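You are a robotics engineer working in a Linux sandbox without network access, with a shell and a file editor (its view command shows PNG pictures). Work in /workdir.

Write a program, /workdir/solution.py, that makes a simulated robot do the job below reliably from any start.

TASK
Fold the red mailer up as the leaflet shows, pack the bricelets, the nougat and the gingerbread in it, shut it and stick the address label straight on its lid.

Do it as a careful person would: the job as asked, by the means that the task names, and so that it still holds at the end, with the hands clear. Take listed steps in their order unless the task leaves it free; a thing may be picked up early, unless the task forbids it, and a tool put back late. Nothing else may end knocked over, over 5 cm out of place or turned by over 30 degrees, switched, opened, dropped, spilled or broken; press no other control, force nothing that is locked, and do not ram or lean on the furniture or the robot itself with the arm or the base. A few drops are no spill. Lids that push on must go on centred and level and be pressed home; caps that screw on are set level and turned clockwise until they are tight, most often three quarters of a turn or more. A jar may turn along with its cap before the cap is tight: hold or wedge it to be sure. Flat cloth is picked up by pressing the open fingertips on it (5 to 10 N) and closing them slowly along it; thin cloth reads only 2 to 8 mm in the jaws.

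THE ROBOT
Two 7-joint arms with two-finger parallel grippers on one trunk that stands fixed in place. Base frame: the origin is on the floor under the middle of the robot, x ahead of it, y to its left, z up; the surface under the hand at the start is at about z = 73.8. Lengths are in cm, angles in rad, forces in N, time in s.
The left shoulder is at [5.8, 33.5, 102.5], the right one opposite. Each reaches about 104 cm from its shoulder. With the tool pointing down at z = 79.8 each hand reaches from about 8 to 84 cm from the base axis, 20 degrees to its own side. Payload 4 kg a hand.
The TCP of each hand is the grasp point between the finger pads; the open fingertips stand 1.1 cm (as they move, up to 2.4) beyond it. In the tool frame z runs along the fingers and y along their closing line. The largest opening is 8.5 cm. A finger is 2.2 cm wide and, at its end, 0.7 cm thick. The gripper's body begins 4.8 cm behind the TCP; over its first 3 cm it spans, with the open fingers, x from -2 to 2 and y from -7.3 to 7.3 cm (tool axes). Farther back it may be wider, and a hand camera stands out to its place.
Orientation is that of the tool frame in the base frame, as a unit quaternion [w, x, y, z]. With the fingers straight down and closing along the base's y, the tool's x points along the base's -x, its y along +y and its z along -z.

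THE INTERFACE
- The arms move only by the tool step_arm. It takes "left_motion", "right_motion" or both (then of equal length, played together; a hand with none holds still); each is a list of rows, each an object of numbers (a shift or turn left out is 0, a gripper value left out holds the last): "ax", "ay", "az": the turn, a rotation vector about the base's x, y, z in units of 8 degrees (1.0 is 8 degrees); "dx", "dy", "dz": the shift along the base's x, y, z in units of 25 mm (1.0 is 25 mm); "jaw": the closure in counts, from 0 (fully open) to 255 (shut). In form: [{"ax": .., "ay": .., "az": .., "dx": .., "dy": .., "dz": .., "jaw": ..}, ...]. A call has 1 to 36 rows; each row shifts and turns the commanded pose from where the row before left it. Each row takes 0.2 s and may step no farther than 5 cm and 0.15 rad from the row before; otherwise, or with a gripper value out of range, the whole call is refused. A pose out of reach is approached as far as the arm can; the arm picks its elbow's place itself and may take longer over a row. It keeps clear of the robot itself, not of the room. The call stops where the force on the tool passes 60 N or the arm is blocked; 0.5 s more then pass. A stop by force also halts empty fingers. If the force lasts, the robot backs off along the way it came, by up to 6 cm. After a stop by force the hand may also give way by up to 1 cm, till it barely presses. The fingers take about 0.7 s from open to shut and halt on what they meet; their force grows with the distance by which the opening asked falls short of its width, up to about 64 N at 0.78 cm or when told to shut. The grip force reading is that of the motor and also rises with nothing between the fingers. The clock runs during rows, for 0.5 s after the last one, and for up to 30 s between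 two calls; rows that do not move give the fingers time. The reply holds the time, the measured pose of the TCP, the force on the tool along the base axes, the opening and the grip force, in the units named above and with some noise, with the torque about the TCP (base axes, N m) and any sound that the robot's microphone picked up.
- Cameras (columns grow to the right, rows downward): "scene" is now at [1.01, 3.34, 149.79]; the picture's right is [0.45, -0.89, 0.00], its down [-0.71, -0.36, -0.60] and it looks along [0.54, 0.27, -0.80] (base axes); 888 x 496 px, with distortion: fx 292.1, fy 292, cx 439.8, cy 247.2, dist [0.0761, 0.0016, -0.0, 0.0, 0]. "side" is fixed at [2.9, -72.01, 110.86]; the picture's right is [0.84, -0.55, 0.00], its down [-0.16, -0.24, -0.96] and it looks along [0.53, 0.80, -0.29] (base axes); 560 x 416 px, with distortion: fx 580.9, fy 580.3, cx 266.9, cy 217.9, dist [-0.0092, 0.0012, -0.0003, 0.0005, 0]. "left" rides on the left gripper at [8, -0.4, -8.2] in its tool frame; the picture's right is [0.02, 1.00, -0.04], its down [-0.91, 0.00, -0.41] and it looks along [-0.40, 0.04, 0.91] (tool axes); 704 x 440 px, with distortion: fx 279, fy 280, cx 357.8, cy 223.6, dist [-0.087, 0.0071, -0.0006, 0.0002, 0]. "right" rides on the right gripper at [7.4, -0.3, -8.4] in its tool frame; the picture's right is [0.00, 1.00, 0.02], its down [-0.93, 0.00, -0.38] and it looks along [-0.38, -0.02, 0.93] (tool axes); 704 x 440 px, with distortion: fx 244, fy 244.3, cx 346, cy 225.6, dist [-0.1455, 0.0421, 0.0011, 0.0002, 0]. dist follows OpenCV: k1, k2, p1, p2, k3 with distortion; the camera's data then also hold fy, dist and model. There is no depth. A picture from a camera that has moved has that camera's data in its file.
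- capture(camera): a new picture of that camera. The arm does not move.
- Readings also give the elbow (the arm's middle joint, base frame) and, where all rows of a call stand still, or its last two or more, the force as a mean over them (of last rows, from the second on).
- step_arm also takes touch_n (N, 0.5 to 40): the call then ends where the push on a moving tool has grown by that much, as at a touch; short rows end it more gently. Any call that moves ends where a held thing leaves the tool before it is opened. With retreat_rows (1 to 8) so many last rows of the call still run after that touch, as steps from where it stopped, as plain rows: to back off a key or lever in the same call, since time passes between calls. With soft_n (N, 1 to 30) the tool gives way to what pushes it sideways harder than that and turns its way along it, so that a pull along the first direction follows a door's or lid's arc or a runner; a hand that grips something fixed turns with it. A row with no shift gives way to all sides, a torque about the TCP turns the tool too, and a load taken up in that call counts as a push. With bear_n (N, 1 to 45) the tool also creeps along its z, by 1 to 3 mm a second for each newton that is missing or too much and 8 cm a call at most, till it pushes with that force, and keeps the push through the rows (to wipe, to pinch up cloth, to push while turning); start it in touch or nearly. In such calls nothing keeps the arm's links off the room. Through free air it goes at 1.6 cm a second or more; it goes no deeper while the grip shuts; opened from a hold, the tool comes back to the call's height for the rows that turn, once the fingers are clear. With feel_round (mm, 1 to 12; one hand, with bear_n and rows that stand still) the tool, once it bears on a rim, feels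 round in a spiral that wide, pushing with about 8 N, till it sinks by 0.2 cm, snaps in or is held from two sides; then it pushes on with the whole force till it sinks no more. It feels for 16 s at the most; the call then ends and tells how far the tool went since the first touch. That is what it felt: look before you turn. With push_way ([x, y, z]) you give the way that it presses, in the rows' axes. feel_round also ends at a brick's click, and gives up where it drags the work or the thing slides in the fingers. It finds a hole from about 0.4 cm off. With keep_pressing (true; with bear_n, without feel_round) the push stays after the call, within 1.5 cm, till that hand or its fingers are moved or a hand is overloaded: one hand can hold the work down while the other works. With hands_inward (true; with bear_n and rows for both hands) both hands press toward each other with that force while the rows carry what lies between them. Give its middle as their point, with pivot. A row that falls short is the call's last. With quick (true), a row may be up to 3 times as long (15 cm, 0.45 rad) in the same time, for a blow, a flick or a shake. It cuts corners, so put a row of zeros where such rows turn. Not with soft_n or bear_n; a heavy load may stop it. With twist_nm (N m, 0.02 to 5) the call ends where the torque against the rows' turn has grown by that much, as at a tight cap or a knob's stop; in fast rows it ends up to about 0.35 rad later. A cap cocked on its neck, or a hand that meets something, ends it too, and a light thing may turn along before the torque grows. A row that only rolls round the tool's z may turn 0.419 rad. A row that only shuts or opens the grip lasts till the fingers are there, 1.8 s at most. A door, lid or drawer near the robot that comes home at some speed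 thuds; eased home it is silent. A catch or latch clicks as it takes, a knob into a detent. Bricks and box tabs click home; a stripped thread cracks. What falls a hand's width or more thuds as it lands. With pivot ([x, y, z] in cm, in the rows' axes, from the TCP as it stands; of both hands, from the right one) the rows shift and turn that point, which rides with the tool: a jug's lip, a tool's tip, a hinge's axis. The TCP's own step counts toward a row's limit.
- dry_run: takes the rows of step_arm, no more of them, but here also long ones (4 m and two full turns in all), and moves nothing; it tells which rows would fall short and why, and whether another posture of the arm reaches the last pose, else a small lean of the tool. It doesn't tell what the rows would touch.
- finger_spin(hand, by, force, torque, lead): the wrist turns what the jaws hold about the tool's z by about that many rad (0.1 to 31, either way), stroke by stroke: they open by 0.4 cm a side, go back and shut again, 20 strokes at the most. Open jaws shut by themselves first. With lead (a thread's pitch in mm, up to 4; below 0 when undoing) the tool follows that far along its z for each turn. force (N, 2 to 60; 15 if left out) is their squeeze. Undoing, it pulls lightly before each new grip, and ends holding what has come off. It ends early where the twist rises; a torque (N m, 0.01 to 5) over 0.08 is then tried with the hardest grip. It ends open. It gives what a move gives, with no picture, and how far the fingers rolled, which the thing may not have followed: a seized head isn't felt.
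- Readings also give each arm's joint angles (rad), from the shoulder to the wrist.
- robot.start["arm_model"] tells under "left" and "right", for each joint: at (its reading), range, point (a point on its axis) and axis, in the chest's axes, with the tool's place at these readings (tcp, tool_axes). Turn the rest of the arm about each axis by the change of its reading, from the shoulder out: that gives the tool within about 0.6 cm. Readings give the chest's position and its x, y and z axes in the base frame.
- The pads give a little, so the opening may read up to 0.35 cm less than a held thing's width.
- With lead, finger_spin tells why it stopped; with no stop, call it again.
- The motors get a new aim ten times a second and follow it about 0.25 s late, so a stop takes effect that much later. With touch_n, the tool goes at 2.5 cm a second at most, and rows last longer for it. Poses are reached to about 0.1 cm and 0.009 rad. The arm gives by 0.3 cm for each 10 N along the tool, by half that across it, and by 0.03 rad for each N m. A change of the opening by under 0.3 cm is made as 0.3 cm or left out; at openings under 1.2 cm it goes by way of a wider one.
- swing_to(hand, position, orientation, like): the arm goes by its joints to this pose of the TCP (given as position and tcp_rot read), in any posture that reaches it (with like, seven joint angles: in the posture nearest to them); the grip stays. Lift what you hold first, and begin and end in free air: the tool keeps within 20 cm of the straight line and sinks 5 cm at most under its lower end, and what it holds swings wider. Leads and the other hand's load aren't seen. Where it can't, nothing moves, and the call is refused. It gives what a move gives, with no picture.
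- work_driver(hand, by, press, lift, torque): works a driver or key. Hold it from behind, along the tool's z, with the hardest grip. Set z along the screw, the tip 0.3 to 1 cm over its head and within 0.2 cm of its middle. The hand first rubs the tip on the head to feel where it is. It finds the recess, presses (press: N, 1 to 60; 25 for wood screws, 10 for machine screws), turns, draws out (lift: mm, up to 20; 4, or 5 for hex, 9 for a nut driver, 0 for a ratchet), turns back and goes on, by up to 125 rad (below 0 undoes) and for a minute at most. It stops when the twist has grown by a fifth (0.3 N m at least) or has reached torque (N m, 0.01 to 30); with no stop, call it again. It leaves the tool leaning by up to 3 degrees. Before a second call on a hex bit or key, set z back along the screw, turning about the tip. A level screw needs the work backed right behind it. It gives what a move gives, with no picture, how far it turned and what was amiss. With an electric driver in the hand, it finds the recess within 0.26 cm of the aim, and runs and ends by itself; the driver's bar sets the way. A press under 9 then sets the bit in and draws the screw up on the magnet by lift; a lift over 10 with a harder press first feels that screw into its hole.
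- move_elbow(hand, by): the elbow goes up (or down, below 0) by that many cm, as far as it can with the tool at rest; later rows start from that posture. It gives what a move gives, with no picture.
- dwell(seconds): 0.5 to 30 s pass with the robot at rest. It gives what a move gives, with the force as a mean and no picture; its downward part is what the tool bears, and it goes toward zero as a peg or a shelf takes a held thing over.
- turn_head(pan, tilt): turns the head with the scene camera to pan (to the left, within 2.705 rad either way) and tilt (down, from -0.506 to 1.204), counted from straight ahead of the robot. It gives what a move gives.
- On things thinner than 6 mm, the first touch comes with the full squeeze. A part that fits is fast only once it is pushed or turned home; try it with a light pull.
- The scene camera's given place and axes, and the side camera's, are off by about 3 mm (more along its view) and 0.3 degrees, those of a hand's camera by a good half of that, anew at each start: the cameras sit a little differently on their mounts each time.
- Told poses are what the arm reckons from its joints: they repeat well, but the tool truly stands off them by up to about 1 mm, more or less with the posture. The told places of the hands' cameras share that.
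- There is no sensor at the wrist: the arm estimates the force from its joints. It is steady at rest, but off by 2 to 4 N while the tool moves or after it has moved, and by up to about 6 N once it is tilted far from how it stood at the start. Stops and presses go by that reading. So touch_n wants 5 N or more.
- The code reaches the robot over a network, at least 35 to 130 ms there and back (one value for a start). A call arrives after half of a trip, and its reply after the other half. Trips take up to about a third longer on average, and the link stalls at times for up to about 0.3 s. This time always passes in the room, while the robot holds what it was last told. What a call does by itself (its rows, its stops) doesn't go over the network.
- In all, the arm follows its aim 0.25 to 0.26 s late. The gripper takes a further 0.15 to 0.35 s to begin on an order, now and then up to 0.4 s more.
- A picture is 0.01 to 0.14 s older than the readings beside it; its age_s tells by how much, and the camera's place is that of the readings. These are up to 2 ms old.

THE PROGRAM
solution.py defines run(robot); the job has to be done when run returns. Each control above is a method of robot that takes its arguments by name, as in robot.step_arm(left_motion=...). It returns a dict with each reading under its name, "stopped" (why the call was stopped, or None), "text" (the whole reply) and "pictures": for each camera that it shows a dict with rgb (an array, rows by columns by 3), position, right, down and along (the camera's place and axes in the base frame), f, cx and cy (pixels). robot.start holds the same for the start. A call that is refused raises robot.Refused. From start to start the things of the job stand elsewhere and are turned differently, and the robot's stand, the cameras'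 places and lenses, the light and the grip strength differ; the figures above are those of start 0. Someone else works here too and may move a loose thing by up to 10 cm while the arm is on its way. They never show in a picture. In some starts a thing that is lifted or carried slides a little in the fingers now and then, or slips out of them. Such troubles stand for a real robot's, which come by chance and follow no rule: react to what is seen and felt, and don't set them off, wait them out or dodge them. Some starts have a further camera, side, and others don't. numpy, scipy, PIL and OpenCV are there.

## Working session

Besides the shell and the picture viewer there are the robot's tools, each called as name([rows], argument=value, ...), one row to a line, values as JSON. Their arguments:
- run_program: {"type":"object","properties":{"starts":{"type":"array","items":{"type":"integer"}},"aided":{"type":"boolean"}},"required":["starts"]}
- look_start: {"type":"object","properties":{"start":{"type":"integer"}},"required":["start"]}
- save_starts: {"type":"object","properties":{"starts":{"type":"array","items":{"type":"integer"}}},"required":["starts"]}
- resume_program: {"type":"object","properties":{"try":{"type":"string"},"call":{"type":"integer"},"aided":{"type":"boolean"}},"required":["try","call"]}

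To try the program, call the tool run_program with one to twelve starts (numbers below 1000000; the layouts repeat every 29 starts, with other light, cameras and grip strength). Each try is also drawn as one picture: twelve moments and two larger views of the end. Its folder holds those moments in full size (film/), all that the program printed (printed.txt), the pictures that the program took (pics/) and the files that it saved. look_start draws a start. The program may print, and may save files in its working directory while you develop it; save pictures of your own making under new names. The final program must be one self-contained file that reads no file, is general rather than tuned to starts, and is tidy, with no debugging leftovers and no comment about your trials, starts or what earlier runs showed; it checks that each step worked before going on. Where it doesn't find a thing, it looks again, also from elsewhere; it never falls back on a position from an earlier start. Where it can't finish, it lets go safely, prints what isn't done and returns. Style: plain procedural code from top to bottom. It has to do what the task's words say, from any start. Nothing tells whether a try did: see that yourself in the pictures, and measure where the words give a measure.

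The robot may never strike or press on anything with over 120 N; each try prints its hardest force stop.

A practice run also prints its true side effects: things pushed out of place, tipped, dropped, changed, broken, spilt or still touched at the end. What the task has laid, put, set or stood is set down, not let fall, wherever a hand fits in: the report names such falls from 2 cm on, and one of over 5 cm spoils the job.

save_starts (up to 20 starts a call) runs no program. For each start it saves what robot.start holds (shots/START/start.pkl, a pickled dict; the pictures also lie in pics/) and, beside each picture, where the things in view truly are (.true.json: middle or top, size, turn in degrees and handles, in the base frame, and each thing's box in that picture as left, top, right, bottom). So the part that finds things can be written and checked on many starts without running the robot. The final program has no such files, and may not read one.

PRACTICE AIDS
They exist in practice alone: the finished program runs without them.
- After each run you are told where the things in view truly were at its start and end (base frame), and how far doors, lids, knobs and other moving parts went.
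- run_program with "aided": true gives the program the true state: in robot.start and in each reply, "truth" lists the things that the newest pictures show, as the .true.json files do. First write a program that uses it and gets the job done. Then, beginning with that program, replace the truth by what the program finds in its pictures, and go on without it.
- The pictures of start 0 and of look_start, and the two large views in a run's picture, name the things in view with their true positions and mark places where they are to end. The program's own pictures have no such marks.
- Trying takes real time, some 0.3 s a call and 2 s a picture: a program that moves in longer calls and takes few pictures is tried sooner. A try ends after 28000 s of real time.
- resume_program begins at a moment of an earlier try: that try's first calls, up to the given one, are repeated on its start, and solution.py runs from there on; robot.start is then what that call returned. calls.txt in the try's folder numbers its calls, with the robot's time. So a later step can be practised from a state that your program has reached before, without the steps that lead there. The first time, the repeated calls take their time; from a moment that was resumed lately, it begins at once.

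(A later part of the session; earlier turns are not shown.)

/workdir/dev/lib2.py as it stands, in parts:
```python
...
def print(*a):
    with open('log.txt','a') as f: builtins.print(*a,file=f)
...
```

```bash
cd /workdir; python3 - <<'E'
import glob,collections,numpy as np,re
N=collections.Counter(); Ev=collections.Counter()
for f in sorted(glob.glob('runs/060_*/log.txt')):
    print(f[9:-8],[l[6:].strip() for l in open(f) if l.startswith('FIRST')])
    L=[l.split()[1:] for l in open(f) if l.startswith('EXP')]
    for i,l in enumerate(L):
        ev=len(l)>9 or 'C' in l[8] or 'L' in l[8]
        if float(l[6])>0.5 or ev:
            for k in (l[1],l[2],l[3],l[2]+l[3]): N[k]+=1; Ev[k]+=ev
        if ev: print('  ',i%96,l[0][0],*l[1:5],l[7]+'s',*l[8:])
print({k:f'{Ev[k]}/{N[k]}' for k in sorted(N)})
E
```

```text
start16 ['bricelets 5.24 5.01/4.1', 'nougat 3.81 3.57/4.4', 'gingerbread 5.67 5.43/5.8']
   5 b 0.15 0 r 4.92 2.1s 4.77/5.0C lift4.77/5.6 down4.77/5.3 open5.52/0.0
   6 b 0.15 0 r 4.92 2.3s 4.83/1.0 lift4.83/1.3 down4.83/1.0 open5.52/0.1
   21 b 0.1 0 r 4.67 2.4s 4.68/0.2L
   23 b 0.15 0 r 4.52 2.1s 4.47/0.0 open5.07/0.0
   51 b 0.1 0 p 3.87 1.5s 3.84/8.7 open4.47/0.1
   56 b 0.15 14 r 3.72 1.5s 3.75/8.9 lift3.75/8.2 down3.75/8.5 open4.32/0.0
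   57 b 0.1 14 r 3.77 1.4s 3.75/8.6 w3.75/9.0 w3.75/8.5 w3.75/8.5 same3.75/8.5 lift3.75/8.5 down3.75/8.4 open4.32/0.1
   62 b 0.15 14 q 3.62 1.0s 3.63/13.1 open4.17/0.1
   63 b 0.15 14 s 3.62 2.8s 3.57/0.1 lift3.57/0.1 down3.57/0.1 open4.17/0.1
   89 b 0.1 14 r 2.87 2.0s 2.88/6.2 lift2.88/6.2 down2.88/5.7 open3.45/0.0
   4 n 0.15 0 r 3.48 1.8s 3.48/5.4 w3.48/5.2 w3.48/5.2 w3.48/5.1 same3.48/5.4 lift3.48/5.0 down3.48/5.7 open4.05/0.1
   11 n 0.15 14 r 3.48 2.1s 3.48/0.1CL
   23 n 0.15 0 r 2.78 2.1s 2.76/3.0 lift2.76/3.2 down2.76/3.0 open3.33/0.2
   29 n 0.1 14 p 2.63 1.2s 2.25/41.2 open3.21/0.1
   48 n 0.15 0 r 1.88 2.2s 2.19/1.0L
   65 n 0.1 0 r 1.73 2.0s 1.71/56.3 lift1.80/8.2L down1.80/6.8 open2.28/0.0
   66 n 0.1 0 p 1.73 2.0s 1.83/3.9L
   67 n 0.15 0 p 1.68 2.1s 1.80/7.8L
   75 n 0.1 14 q 1.73 2.0s 2.64/0.0L open2.31/0.0
   81 n 0.15 0 r 1.68 2.4s 1.80/6.8L
   82 n 0.1 0 s 1.73 2.7s 1.89/6.0L
   85 n 0.1 0 s 1.73 1.6s 1.77/36.3 open2.31/0.2
   86 n 0.15 0 s 1.68 1.8s 1.77/32.7 lift1.77/11.0L down1.77/11.1 open2.25/0.1
   87 n 0.15 0 r 1.68 1.5s 1.71/60.3 lift2.55/1.4L down1.80/8.1 open2.25/0.1
   90 n 0.1 14 s 1.73 1.9s 1.77/58.0 w1.80/4.4 w1.80/4.3 w1.80/4.7 same1.80/4.7L lift1.80/3.8 down1.80/4.3 open2.28/0.1
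   92 n 0.1 14 s 1.73 1.6s 1.71/52.1 w1.80/4.6 w1.80/4.8 w1.80/4.5 same1.80/4.4 lift1.80/5.0 down1.80/4.4 open2.28/0.1
   93 n 0.1 14 p 1.73 2.0s 1.83/8.2L
   95 n 0.1 14 s 1.73 1.8s 1.77/41.1 open2.31/0.1
   0 g 0.1 0 s 5.39 2.5s 6.39/0.1 open5.97/0.1
   13 g 0.15 14 s 5.14 2.3s 5.16/0.1CL
   22 g 0.15 0 r 4.44 2.3s 4.41/3.1 w4.41/3.1 w4.41/3.2 w4.41/3.2 same4.41/3.2 lift4.41/3.6 down4.41/3.5 open5.01/0.1
   29 g 0.15 14 q 4.34 1.4s 4.35/10.6 open4.89/0.1
   45 g 0.15 14 r 4.24 2.2s 4.23/0.0L
   50 g 0.15 0 r 3.94 2.1s 3.84/0.1 w3.84/0.1 w3.84/0.1 w3.84/0.0 same3.84/0.0 lift3.84/0.1 down3.84/0.1 open4.44/0.1
   74 g 0.1 14 r 3.49 2.4s 3.51/0.0L
   77 g 0.15 14 r 3.44 2.2s 3.33/0.1 lift3.33/0.1 down3.33/0.0 open4.05/0.0
   80 g 0.1 0 r 3.39 2.1s 3.33/0.0 w3.33/0.1 w3.33/0.1 w3.33/0.1 same3.33/0.1 lift3.33/0.1 down3.33/0.1 open3.93/0.0
start5 ['bricelets 5.18 5.16/15.5', 'nougat 3.93 3.84/17.2', 'gingerbread 5.52 5.45/22.0']
   3 b 0.15 0 q 5.02 1.0s 5.11/16.7 lift5.11/0.6L down5.16/8.3 open5.64/0.1
   5 b 0.15 0 r 5.02 3.6s 5.21/2.7L
   6 b 0.15 0 r 5.02 2.2s 5.11/26.9 lift5.21/5.7L down5.16/6.3 open5.52/0.1
   9 b 0.15 14 s 5.02 2.9s 5.16/3.4L
   14 b 0.15 14 q 5.02 1.8s 5.09/39.2 w5.16/11.7 w5.11/26.0 w6.00/0.1 same5.16/7.7 lift5.16/7.4 down5.16/7.2 open5.64/0.0
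   1 n 0.15 0 p 3.75 1.0s 3.84/16.8 w4.44/1.2 w3.89/5.5 w3.89/4.4 same3.89/4.4 lift3.89/4.6 down3.89/4.5 open4.37/0.0
   2 g 0.15 0 s 5.36 2.4s 5.47/22.0 w5.52/5.4 w5.52/5.1 w5.52/5.2 same5.52/5.3 lift5.52/5.0 down5.52/5.4 open5.95/0.0
   3 g 0.15 0 s 5.36 3.8s 5.40/41.3 w5.47/16.6 w5.40/39.9 w5.52/5.6 same5.52/4.6L lift5.52/5.2 down5.52/5.2 open5.88/0.0
   10 g 0.15 14 q 5.36 2.2s 5.45/32.6 w5.52/5.7 w5.52/5.5 w5.52/5.6 same5.52/5.2 lift5.52/5.6 down5.52/5.7 open5.95/0.1
   18 g 0.15 0 r 5.36 1.3s 5.47/17.2 lift5.35/0.1L down5.52/6.1 open5.95/0.1
start60 ['bricelets 5.25 5.40/2.5CL', 'nougat 3.89 3.71/13.1', 'gingerbread 5.92 5.80/16.0']
   5 b 0.15 0 r 4.78 2.0s 4.68/0.1 lift4.68/0.1 down4.68/0.0 open5.36/0.0
   21 b 0.1 0 r 4.43 2.7s 4.46/0.0L
   25 b 0.15 14 r 4.08 1.8s 4.07/4.2 lift4.07/3.9 down4.07/3.6 open4.64/0.0
   29 b 0.15 14 r 4.08 2.1s 4.07/4.2 open4.64/0.1
   56 b 0.1 14 s 3.93 2.5s 3.92/0.0L
   62 b 0.15 14 r 3.68 2.1s 3.64/3.1 lift3.64/3.5 down3.64/3.3 open4.25/0.0
   78 b 0.1 14 p 3.53 2.1s 4.10/1.5L open4.10/0.0
   80 b 0.1 0 p 3.43 1.2s 3.38/0.1 w3.38/0.0 w3.38/0.0 w3.38/0.1 same3.38/0.1 lift3.38/0.0 down3.38/0.0 open4.00/0.1
   81 b 0.1 0 p 3.43 1.1s 3.38/0.0 w3.38/0.0 w3.38/0.0 w3.38/0.0 same3.38/0.1 lift3.38/0.1 down3.38/0.2 open4.00/0.1
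   82 b 0.1 0 q 3.43 1.2s 3.38/0.0 w3.38/0.1 w3.38/0.1 w3.38/0.1 same3.38/0.1 lift3.38/0.1 down3.38/0.1 open4.00/0.2
   83 b 0.1 0 p 3.43 1.1s 3.38/0.0 lift3.38/0.1 down3.38/0.1 open4.00/0.1
   92 b 0.1 14 s 3.23 2.2s 4.25/0.0L open3.74/0.0
   0 n 0.15 0 q 3.62 1.1s 3.60/16.0 lift3.60/0.1L down3.64/2.6 open4.10/0.2
   13 n 0.1 14 s 3.47 1.7s 3.02/30.2C w3.46/0.0 w3.46/0.0 w3.46/0.0 same3.46/0.1L lift3.46/0.0 down3.46/0.2 open4.03/0.1
   17 n 0.1 0 r 3.37 1.9s 3.28/0.1 w3.28/0.7 w3.28/0.9 w3.28/0.5 same3.28/0.1 lift3.24/0.1 down3.24/0.1 open3.96/0.0
   34 n 0.15 0 r 2.92 2.2s 2.63/0.1 w2.84/0.0 w2.84/0.0 w2.84/0.1 same2.84/0.1L lift2.84/0.0 down2.84/0.0 open3.46/0.0
   51 n 0.1 0 r 2.57 2.3s 2.66/2.0L
   55 n 0.1 0 p 2.57 1.8s 3.49/0.1L open3.13/0.0
   71 n 0.1 0 r 2.27 2.1s 2.12/45.5 open2.84/0.0
   94 n 0.15 14 q 2.02 0.9s 2.09/18.8 open2.56/0.1
   0 g 0.15 0 r 5.71 2.5s 6.01/1.9CL
   13 g 0.15 14 s 5.31 2.3s 5.36/0.0L
   22 g 0.15 0 r 4.81 2.2s 4.82/8.1 w4.82/8.0 w4.82/7.8 w4.82/7.9 same4.82/8.5 lift4.82/8.0 down4.82/7.4 open5.40/0.2
   56 g 0.1 14 p 4.76 2.1s 5.65/0.0L open5.33/0.1
   63 g 0.15 14 r 4.51 2.1s 4.75/1.9L
   85 g 0.15 0 s 4.31 2.7s 4.36/0.3L
{'0': '42/314', '0.1': '31/288', '0.15': '42/350', '0p': '8/89', '0q': '3/71', '0r': '24/78', '0s': '7/76', '14': '31/324', '14p': '4/86', '14q': '6/104', '14r': '11/57', '14s': '10/77', 'p': '12/175', 'q': '9/175', 'r': '35/135', 's': '17/153'}
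```

```bash
cd /workdir && ls src dev && wc -l src/*
```

```text
dev:
B
L
col.py
col2.py
ed.py
fake.py
fake2.py
fz
grips
h.py
lat.py
lg
lib0.py
lib1.py
lib2.py
lock.py
mk
mont.py
pre_label.py
pre_lid.py
rect.py
run.py
sim.py
st1.py
st2.py
st3.py
summ.py
tr.py
worlds.pkl
x_exp.py
x_label.py

src:
a_base.py
b_vision.py
c_find.py
d_prep.py
e_cartons.py
f_fold.py
g_lid.py
h_label.py
x_exp.py
y_run.py
z_dev.py
  269 src/a_base.py
  280 src/b_vision.py
  103 src/c_find.py
  157 src/d_prep.py
  162 src/e_cartons.py
  333 src/f_fold.py
  128 src/g_lid.py
  112 src/h_label.py
   45 src/x_exp.py
   42 src/y_run.py
   70 src/z_dev.py
 1701 total
```

```bash
cd /workdir && cat src/a_base.py src/e_cartons.py
```

```text
"""Folds the red mailer, packs three cartons into it, shuts it and labels it.

Lengths are in cm and angles in degrees. Most motions are written in the frame of the thing in
work: u to its right, v away from the robot, z up. A side is -1 for left and 1 for right, and names
the hand on that side as well. A waypoint is (TCP position, tool axes, jaw opening) in the base frame.
"""
import re
from contextlib import suppress
from types import SimpleNamespace

import cv2
import numpy as np
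from scipy.ndimage import gaussian_filter1d, map_coordinates
from scipy.spatial.transform import Rotation

X, Y, UP = np.eye(3)
LEFT, RIGHT = SIDES = (-1, 1)
HAND = {LEFT: "left", RIGHT: "right"}
OPEN = 8.5
CARD = 0.19
HAND_DOWN = [-0.6, 0.55, -1.25, 1.45, 0.5, 1.5, 2.5]
HAND_LEVEL = [-1.2, 1.3, -0.2, 1.7, -0.9, 1.5, -1.8]

state = SimpleNamespace()


class Trouble(Exception):
    """A step did not work."""


# ---------------------------------------------------------------- geometry

def vec(*values):
    return np.array(values, float)


def unit(v):
    return np.asarray(v, float) / np.linalg.norm(v, axis=-1, keepdims=True)


def sin(angle):
    return np.sin(np.radians(angle))


def cos(angle):
    return np.cos(np.radians(angle))


def bearing(v):
    return np.degrees(np.arctan2(v[1], v[0]))


def wrap(angle, period=360):
    return (angle + period / 2) % period - period / 2


def span(first, last, step):
    return np.linspace(first, last, int(np.ceil(abs(last - first) / step)) + 1)


def turn(axis, angle):
    return cv2.Rodrigues(unit(axis) * np.radians(angle))[0]


def frame(z, x):
    z = unit(z)
    x = unit(vec(*x) - z * (z @ x))
    return np.stack([x, np.cross(z, x), z], 1)


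def down(camera, lean_u=0.0, lean_v=0.0):
    """Tool axes pointing down, the camera at that angle from +v toward +u, the wrist leaning by these slopes."""
    return frame((-lean_u, -lean_v, -1), (sin(camera), cos(camera), 0))


def finger_length(opening):
    """How far the fingertips stand beyond the TCP."""
    return np.sqrt(5.75 ** 2 - (opening / 2 - 0.57) ** 2) - 3.3


def work_at(place):
    """Makes a thing's place the frame of the motions that follow."""
    state.origin = vec(place["x"], place["y"], place["z"])
    state.axes = turn(UP, place["yaw"])


def at(point, tool, opening=0.0, finger=0):
    """The waypoint that puts the fingertips at a point; with finger +-1, the inner edge of that fingertip."""
    tcp = vec(*point) - tool[:, 2] * finger_length(opening) - finger * tool[:, 1] * opening / 2
    return state.origin + state.axes @ tcp, state.axes @ tool, opening


# ---------------------------------------------------------------- motion

def read(reply):
    state.readings.update(reply)
    state.clicks += reply["text"].count("click")
    return reply


def pose(side):
    w, x, y, z = state.readings[HAND[side] + "_tcp_rot"]
    return vec(*state.readings[HAND[side] + "_position"]), Rotation.from_quat([x, y, z, w]).as_matrix()


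def gap(side):
    return state.readings[HAND[side] + "_finger_gap"]


def grip_force(side):
    return state.readings[HAND[side] + "_grip_force"]


def force(side):
    return vec(*state.readings[HAND[side] + "_contact_force"])


def shoulder(side):
    return vec(*state.readings["chest position"]) + vec(5.8, -side * 33.5, 0)


def to_wrist(side, waypoint):
    return waypoint[0] - 31 * waypoint[1][:, 2] - shoulder(side)


def leeway(side, waypoint):
    """How far the wrist stays within the arm's reach."""
    return 23.25 - abs(np.linalg.norm(to_wrist(side, waypoint)) - 48.75)


def within_reach(side, waypoint):
    """The waypoint with the tool leaning about its fingertips as little as the arm needs to get there."""
    for _ in range(40):
        if leeway(side, waypoint) > 0:
            break
        (tcp, tool, opening), wrist = waypoint, to_wrist(side, waypoint)
        leaning = turn(np.cross(tool[:, 2], wrist), 0.5 if np.linalg.norm(wrist) > 50 else -0.5) @ tool
        waypoint = tcp + (tool - leaning)[:, 2] * finger_length(opening), leaning, opening
    return waypoint


def fingertips(side):
    tcp, tool = pose(side)
    return state.axes.T @ (tcp + tool[:, 2] * finger_length(gap(side)) - state.origin)


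def here(side, shift=(0, 0, 0), opening=None):
    tcp, tool, asked = state.aim[side]
    return tcp + state.axes @ vec(*shift), tool, asked if opening is None else opening


def wait(seconds):
    read(state.robot.dwell(seconds=seconds))


def turn_between(a, b):
    return Rotation.from_matrix(b[1] @ a[1].T).as_rotvec()


def blend(side, a, b, part):
    """A waypoint between two others; the wrist rolls the way round that its joint range allows."""
    leans, rolls = [], []
    for _, tool, _ in (a, b):
        across = np.cross(-UP, tool[:, 2])
        size = np.linalg.norm(across)
        leans.append(across / max(size, 1e-9) * np.arctan2(size, -tool[2, 2]))
        roll = bearing(cv2.Rodrigues(-leans[-1])[0] @ tool[:, 0])
        rolls.append(wrap(roll - 45 * side) + 45 * side)
    roll = rolls[0] + (rolls[1] - rolls[0]) * part
    lean = cv2.Rodrigues(leans[0] + (leans[1] - leans[0]) * part)[0]
    return a[0] + (b[0] - a[0]) * part, lean @ frame(-UP, (cos(roll), sin(roll), 0)), a[2] + (b[2] - a[2]) * part


def row(a, b):
    values = [*(b[0] - a[0]) / 2.5, *np.degrees(turn_between(a, b)) / 8, np.clip(255 * (1 - b[2] / OPEN), 0, 255)]
    return dict(zip(("dx", "dy", "dz", "ax", "ay", "az", "jaw"), map(float, values)))


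def subdivide(paths, step, turn_step):
    """Each hand's way in rows, and the row in which each waypoint is reached."""
    ways, ends = {side: [state.aim[side]] for side in paths}, []
    for goals in zip(*[[within_reach(side, goal) for goal in path] for side, path in paths.items()]):
        count = 1
        for side, goal in zip(paths, goals):
            last = ways[side][-1]
            rates = [turn_between(blend(side, last, goal, f), blend(side, last, goal, f + 0.1)) for f in (0, 0.45, 0.9)]
            count = max(count, np.linalg.norm(goal[0] - last[0]) / step,
                        10 * np.linalg.norm(rates, axis=1).max() / turn_step)
        for side, goal in zip(paths, goals):
            last = ways[side][-1]
            ways[side] += [blend(side, last, goal, f) for f in span(0, 1, 1 / count)[1:]]
        ends.append(len(ways[side]) - 1)
    return ways, ends


def move(paths, step=4.0, turn_step=0.13, **options):
    """Leads one or both hands through their waypoints. Tells whether a touch ended it."""
    ways, ends = subdivide(paths, step, turn_step)
    done = 0
    while done < max(ends, default=0):
        count = min(36, ends[-1] - done)
        rows = {}
        for side, way in ways.items():
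            points = [state.aim[side]] + way[done + 1:done + 1 + count]
            rows[HAND[side] + "_motion"] = [row(a, b) for a, b in zip(points, points[1:])]
        reply = read(state.robot.step_arm(**rows, **options))
        stop, short = reply["stopped"] or "", reply["text"].partition("out of reach")[2]
        last_row = re.search(r"row (\d+)", stop + short)
        done += np.clip(int(last_row[1]), 1, count) if last_row else count
        for side, way in ways.items():
            tcp, tool, opening = way[done]
            if stop or short:
                tcp, tool = pose(side)
            elif np.linalg.norm(force(side)) < 4:
                tcp = (tcp + pose(side)[0]) / 2
            state.aim[side] = tcp, tool, opening
        if stop and "left the tool" not in stop:
            if "touch_n" in options:
                return True
            raise Trouble("the arm was " + stop)
        if short:
            missed = np.searchsorted(ends, done)
            if any(np.linalg.norm(way[ends[missed]][0] - pose(side)[0]) > 3 for side, way in ways.items()):
                raise Trouble("a pose is out of reach")
            return move({side: path[missed + 1:] for side, path in paths.items()}, step, turn_step, **options)
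    return False


def go(side, *way, **options):
    return move({side: way}, **options)


def press(side, newtons):
    """Lowers a hand that is about to touch until it bears with that force."""
    for _ in range(10):
        missing = newtons - force(side)[2]
        if missing < 3:
            return
        go(side, here(side, (0, 0, -missing / 30)), step=0.5)
    raise Trouble("the hand finds nothing to press on")


def swing(side, waypoint, posture):
    """Goes to a waypoint by the joints, in about that posture; if need be by way of another one."""
    x, y, z, w = map(float, Rotation.from_matrix(waypoint[1]).as_quat())
    goal = {"hand": HAND[side], "position": waypoint[0].tolist(), "orientation": [w, x, y, z]}
    for options in ({"like": posture}, {}, {"like": posture}):
        with suppress(state.robot.Refused):
            read(state.robot.swing_to(**goal, **options))
            if options:
                break
    state.aim[side] = (*pose(side), state.aim[side][2])
    if np.linalg.norm(pose(side)[0] - waypoint[0]) > 1:
        raise Trouble(f"the {HAND[side]} arm finds no way")


def shift_elbow(side, upward):
    read(state.robot.move_elbow(hand=HAND[side], by=upward))


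def home(side):
    """Where a hand hides nothing on the table from the head's camera."""
    return vec(50, -side * 30, state.table + 32), frame(-UP, -X), OPEN


def swing_home(side):
    swing(side, home(side), HAND_DOWN)


# ---------------------------------------------------------------- the cartons

GRIP_HEIGHT = 0.45


def over_carton(carton, height, opening, back=0.0):
    """The right hand with its jaws across a carton and its fingertips at that height over the table."""
    yaw = wrap(carton["yaw"], 180)
    tool = frame(-UP, (cos(yaw), sin(yaw), 0))
    tcp = vec(carton["x"], carton["y"], state.table + height + finger_length(min(carton["width"], opening)))
    return tcp - back * tool[:, 0], tool, opening


def holding():
    return grip_force(RIGHT) > 0.5


def find_again(name):
    go(RIGHT, home(RIGHT))
    state.cartons[name] = look_round(lambda view: spot_carton(name, view), name)


def distance_to_others(name):
    return distance_to([rectangle(carton)[0] for other, carton in state.cartons.items() if other != name])


def push_clear(name, distance):
    """Pushes a carton lengthwise off or away from its neighbours."""
    carton, from_mailer = state.cartons[name], distance_to(mailer(state.box))

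    def room(way):
        finger = shifted(carton, (-way * (carton["length"] / 2 + 1.8), 0, 0), length=2.2, width=2.7)
        goal = shifted(carton, (way * 9, 0, 0))
        free = distance(finger) > 0 and on_table(rectangle(goal)[0]).all() and min(from_mailer(finger), from_mailer(goal)) > 2
        return free, distance({**goal, "length": 2.2, "width": carton["width"] + 4})

    way = max(SIDES, key=room)
    first, last = [shifted(carton, (way * (u - carton["length"] / 2), 0, 0)) for u in (-1.8, 7.9)]
    go(RIGHT, over_carton(first, 8, 0), over_carton(first, 3.5, 0))
    if not go(RIGHT, over_carton(first, 0.5, 0), touch_n=8):
        go(RIGHT, over_carton(last, 0.5, 0), step=0.8)
    go(RIGHT, here(RIGHT, (0, 0, 9)))
    find_again(name)


def gauge(name, carton):
    """Nudges a carton to and fro between the jaws: its play there tells its width better than its edges do."""
    opening, offsets = carton["width"] + 0.7, []
    go(RIGHT, here(RIGHT, opening=opening))
    for way in SIDES:
        go(RIGHT, over_carton(shifted(carton, (0, 0.85 * way, 0)), GRIP_HEIGHT, opening), step=0.4)
        seen = measure_carton(name, look(RIGHT)[0], shifted(carton, (0, 0.5 * way, 0)))
        offsets.append(local(seen, pose(RIGHT)[0])[1])
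    play = np.clip(offsets[1] - offsets[0], 0.55, 0.9)
    state.widths[name] = max(gap(RIGHT) - play, state.widths.get(name, 0))
    return shifted(carton, (0, 0.85 - play / 2, 0), width=state.widths[name])


def squeeze(carton):
    """Shuts the jaws just enough to hold a soft carton, in one short step from rest; a little more once they prove stiff."""
    for opening in carton["width"] - vec(0.32, 0.54, 0.76) - np.interp(state.borne, [7, 13], [0, 0.09]):
        go(RIGHT, over_carton(carton, GRIP_HEIGHT, opening + 0.5))
        go(RIGHT, here(RIGHT, opening=opening))
        if grip_force(RIGHT) > 1.2:
            break
    state.borne = max(state.borne, grip_force(RIGHT))
    return opening


def pick(name):
    """Takes a carton gently by its long sides and lifts it a little."""
    for _ in range(7):
        carton = state.cartons[name]
        go(RIGHT, over_carton(carton, 11, OPEN, 6))
        seen = spot_carton(name, look(RIGHT)[0])
        if seen["fit"] < 0.6:
            find_again(name)
            continue
        state.cartons[name] = seen
        if apart(seen, carton) > 2:
            continue
        opening, distance = seen["width"] + 1.4, distance_to_others(name)
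        if distance({**seen, "length": 2.2, "width": opening + 2}) == 0:
            push_clear(name, distance)
            continue
        go(RIGHT, over_carton(seen, 3.5, opening))
        again = measure_carton(name, look(RIGHT)[0], seen)
        if again["fit"] > 0.4 and apart(again, seen) < 0.7 and not go(RIGHT, over_carton(seen, GRIP_HEIGHT, opening), touch_n=8):
            seen = gauge(name, seen)
            go(RIGHT, over_carton(seen, 3, squeeze(seen)), step=1.5)
            if holding():
                return seen
        go(RIGHT, here(RIGHT, opening=opening))
        go(RIGHT, here(RIGHT, (0, 0, 9)))
    raise Trouble(f"the {name} could not be picked up")


def set_aside(name, spot):
    spot = {**spot, "width": pick(name)["width"]}
    grip = state.aim[RIGHT][2]
    go(RIGHT, over_carton(spot, 3, grip), step=2.5)
    if holding():
        go(RIGHT, over_carton(spot, 0.5, grip), touch_n=10)
    go(RIGHT, here(RIGHT, opening=spot["width"] + 1.4))
    go(RIGHT, here(RIGHT, (0, 0, 6)))
    find_again(name)


def pile(layers):
    return CARD + 1.65 * layers


def lay_in(width, layer):
    """Carries the held carton over the side wall and sets it down in the box, whose walls the knuckles only just pass."""
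    tool, steep, grip = down(-90, 0, -0.08), down(-90, 0, -0.25), state.aim[RIGHT][2]
    v, height = ((0.75, 2.15), (0.35, 2.7), (0.1, 4.3))[layer]
    entry = vec(0, 1.45, height + 1.65)
    for waypoint in (at((18, -2, 9.5), tool, grip), at((0, -2, 9.5), tool, grip), at((0, 1.2, 6.5), steep, grip)):
        if holding():
            go(RIGHT, waypoint)
    laid = holding()
    if laid:
        for shift in (0, 0.4, -0.4):
            touched = go(RIGHT, at(entry + shift * Y, steep, grip), at((0, v + shift, height), tool, grip), touch_n=12)
            if not touched or fingertips(RIGHT)[2] < height + 0.6 or shift < 0:
                break
            go(RIGHT, at((0, 1.2, 6.5), steep, grip))
        go(RIGHT, here(RIGHT, opening=width + 0.35))
        go(RIGHT, here(RIGHT, (0, 0, max(0, pile(layer + 1) + 0.7 - fingertips(RIGHT)[2]))), step=0.5)
    go(RIGHT, here(RIGHT, opening=2.5))
    if fingertips(RIGHT)[0] < 9:
        go(RIGHT, at((0, 0, 6.5), tool, 2.5), at((0, -2, 12), tool, 2.5), step=2)
    go(RIGHT, at((6, -2, 12), tool, OPEN))
    return laid


def inside(name, top):
    """Whether the right hand's camera sees a carton's colour in the box."""
    view = look(RIGHT)[0]
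    colour = COLOURS[name](view) + 0.5 if name in COLOURS else -red(view)
    grid = np.stack(np.meshgrid(span(-7, 7, 0.25), span(-4, 4, 0.25), [top]), -1)
    return (seen_at(view, colour, placed(state.box, grid)) > 0).mean() > 0.04


def pack(name):
    """Lays a carton on the pile in the middle of the box, where the wings and the tuck pass it."""
    layer = len(CARTONS) - len(state.cartons)
    for _ in range(5):
        width = pick(name)["width"]
        u, v, _ = fingertips(RIGHT)
        go(RIGHT, here(RIGHT, (max(0, 29 - u) * (v > 0), 0, 0)), at((27, -2, 3.5), down(-90), state.aim[RIGHT][2]))
        locate(OPEN_BOX)
        packed = lay_in(width, layer) or inside(name, pile(layer + 1))
        go(RIGHT, here(RIGHT, (20, 0, 0)))
        if not packed:
            find_again(name)
        if packed or apart(state.cartons[name], state.box) < 7:
            del state.cartons[name]
            return
    raise Trouble(f"the {name} kept slipping")
```

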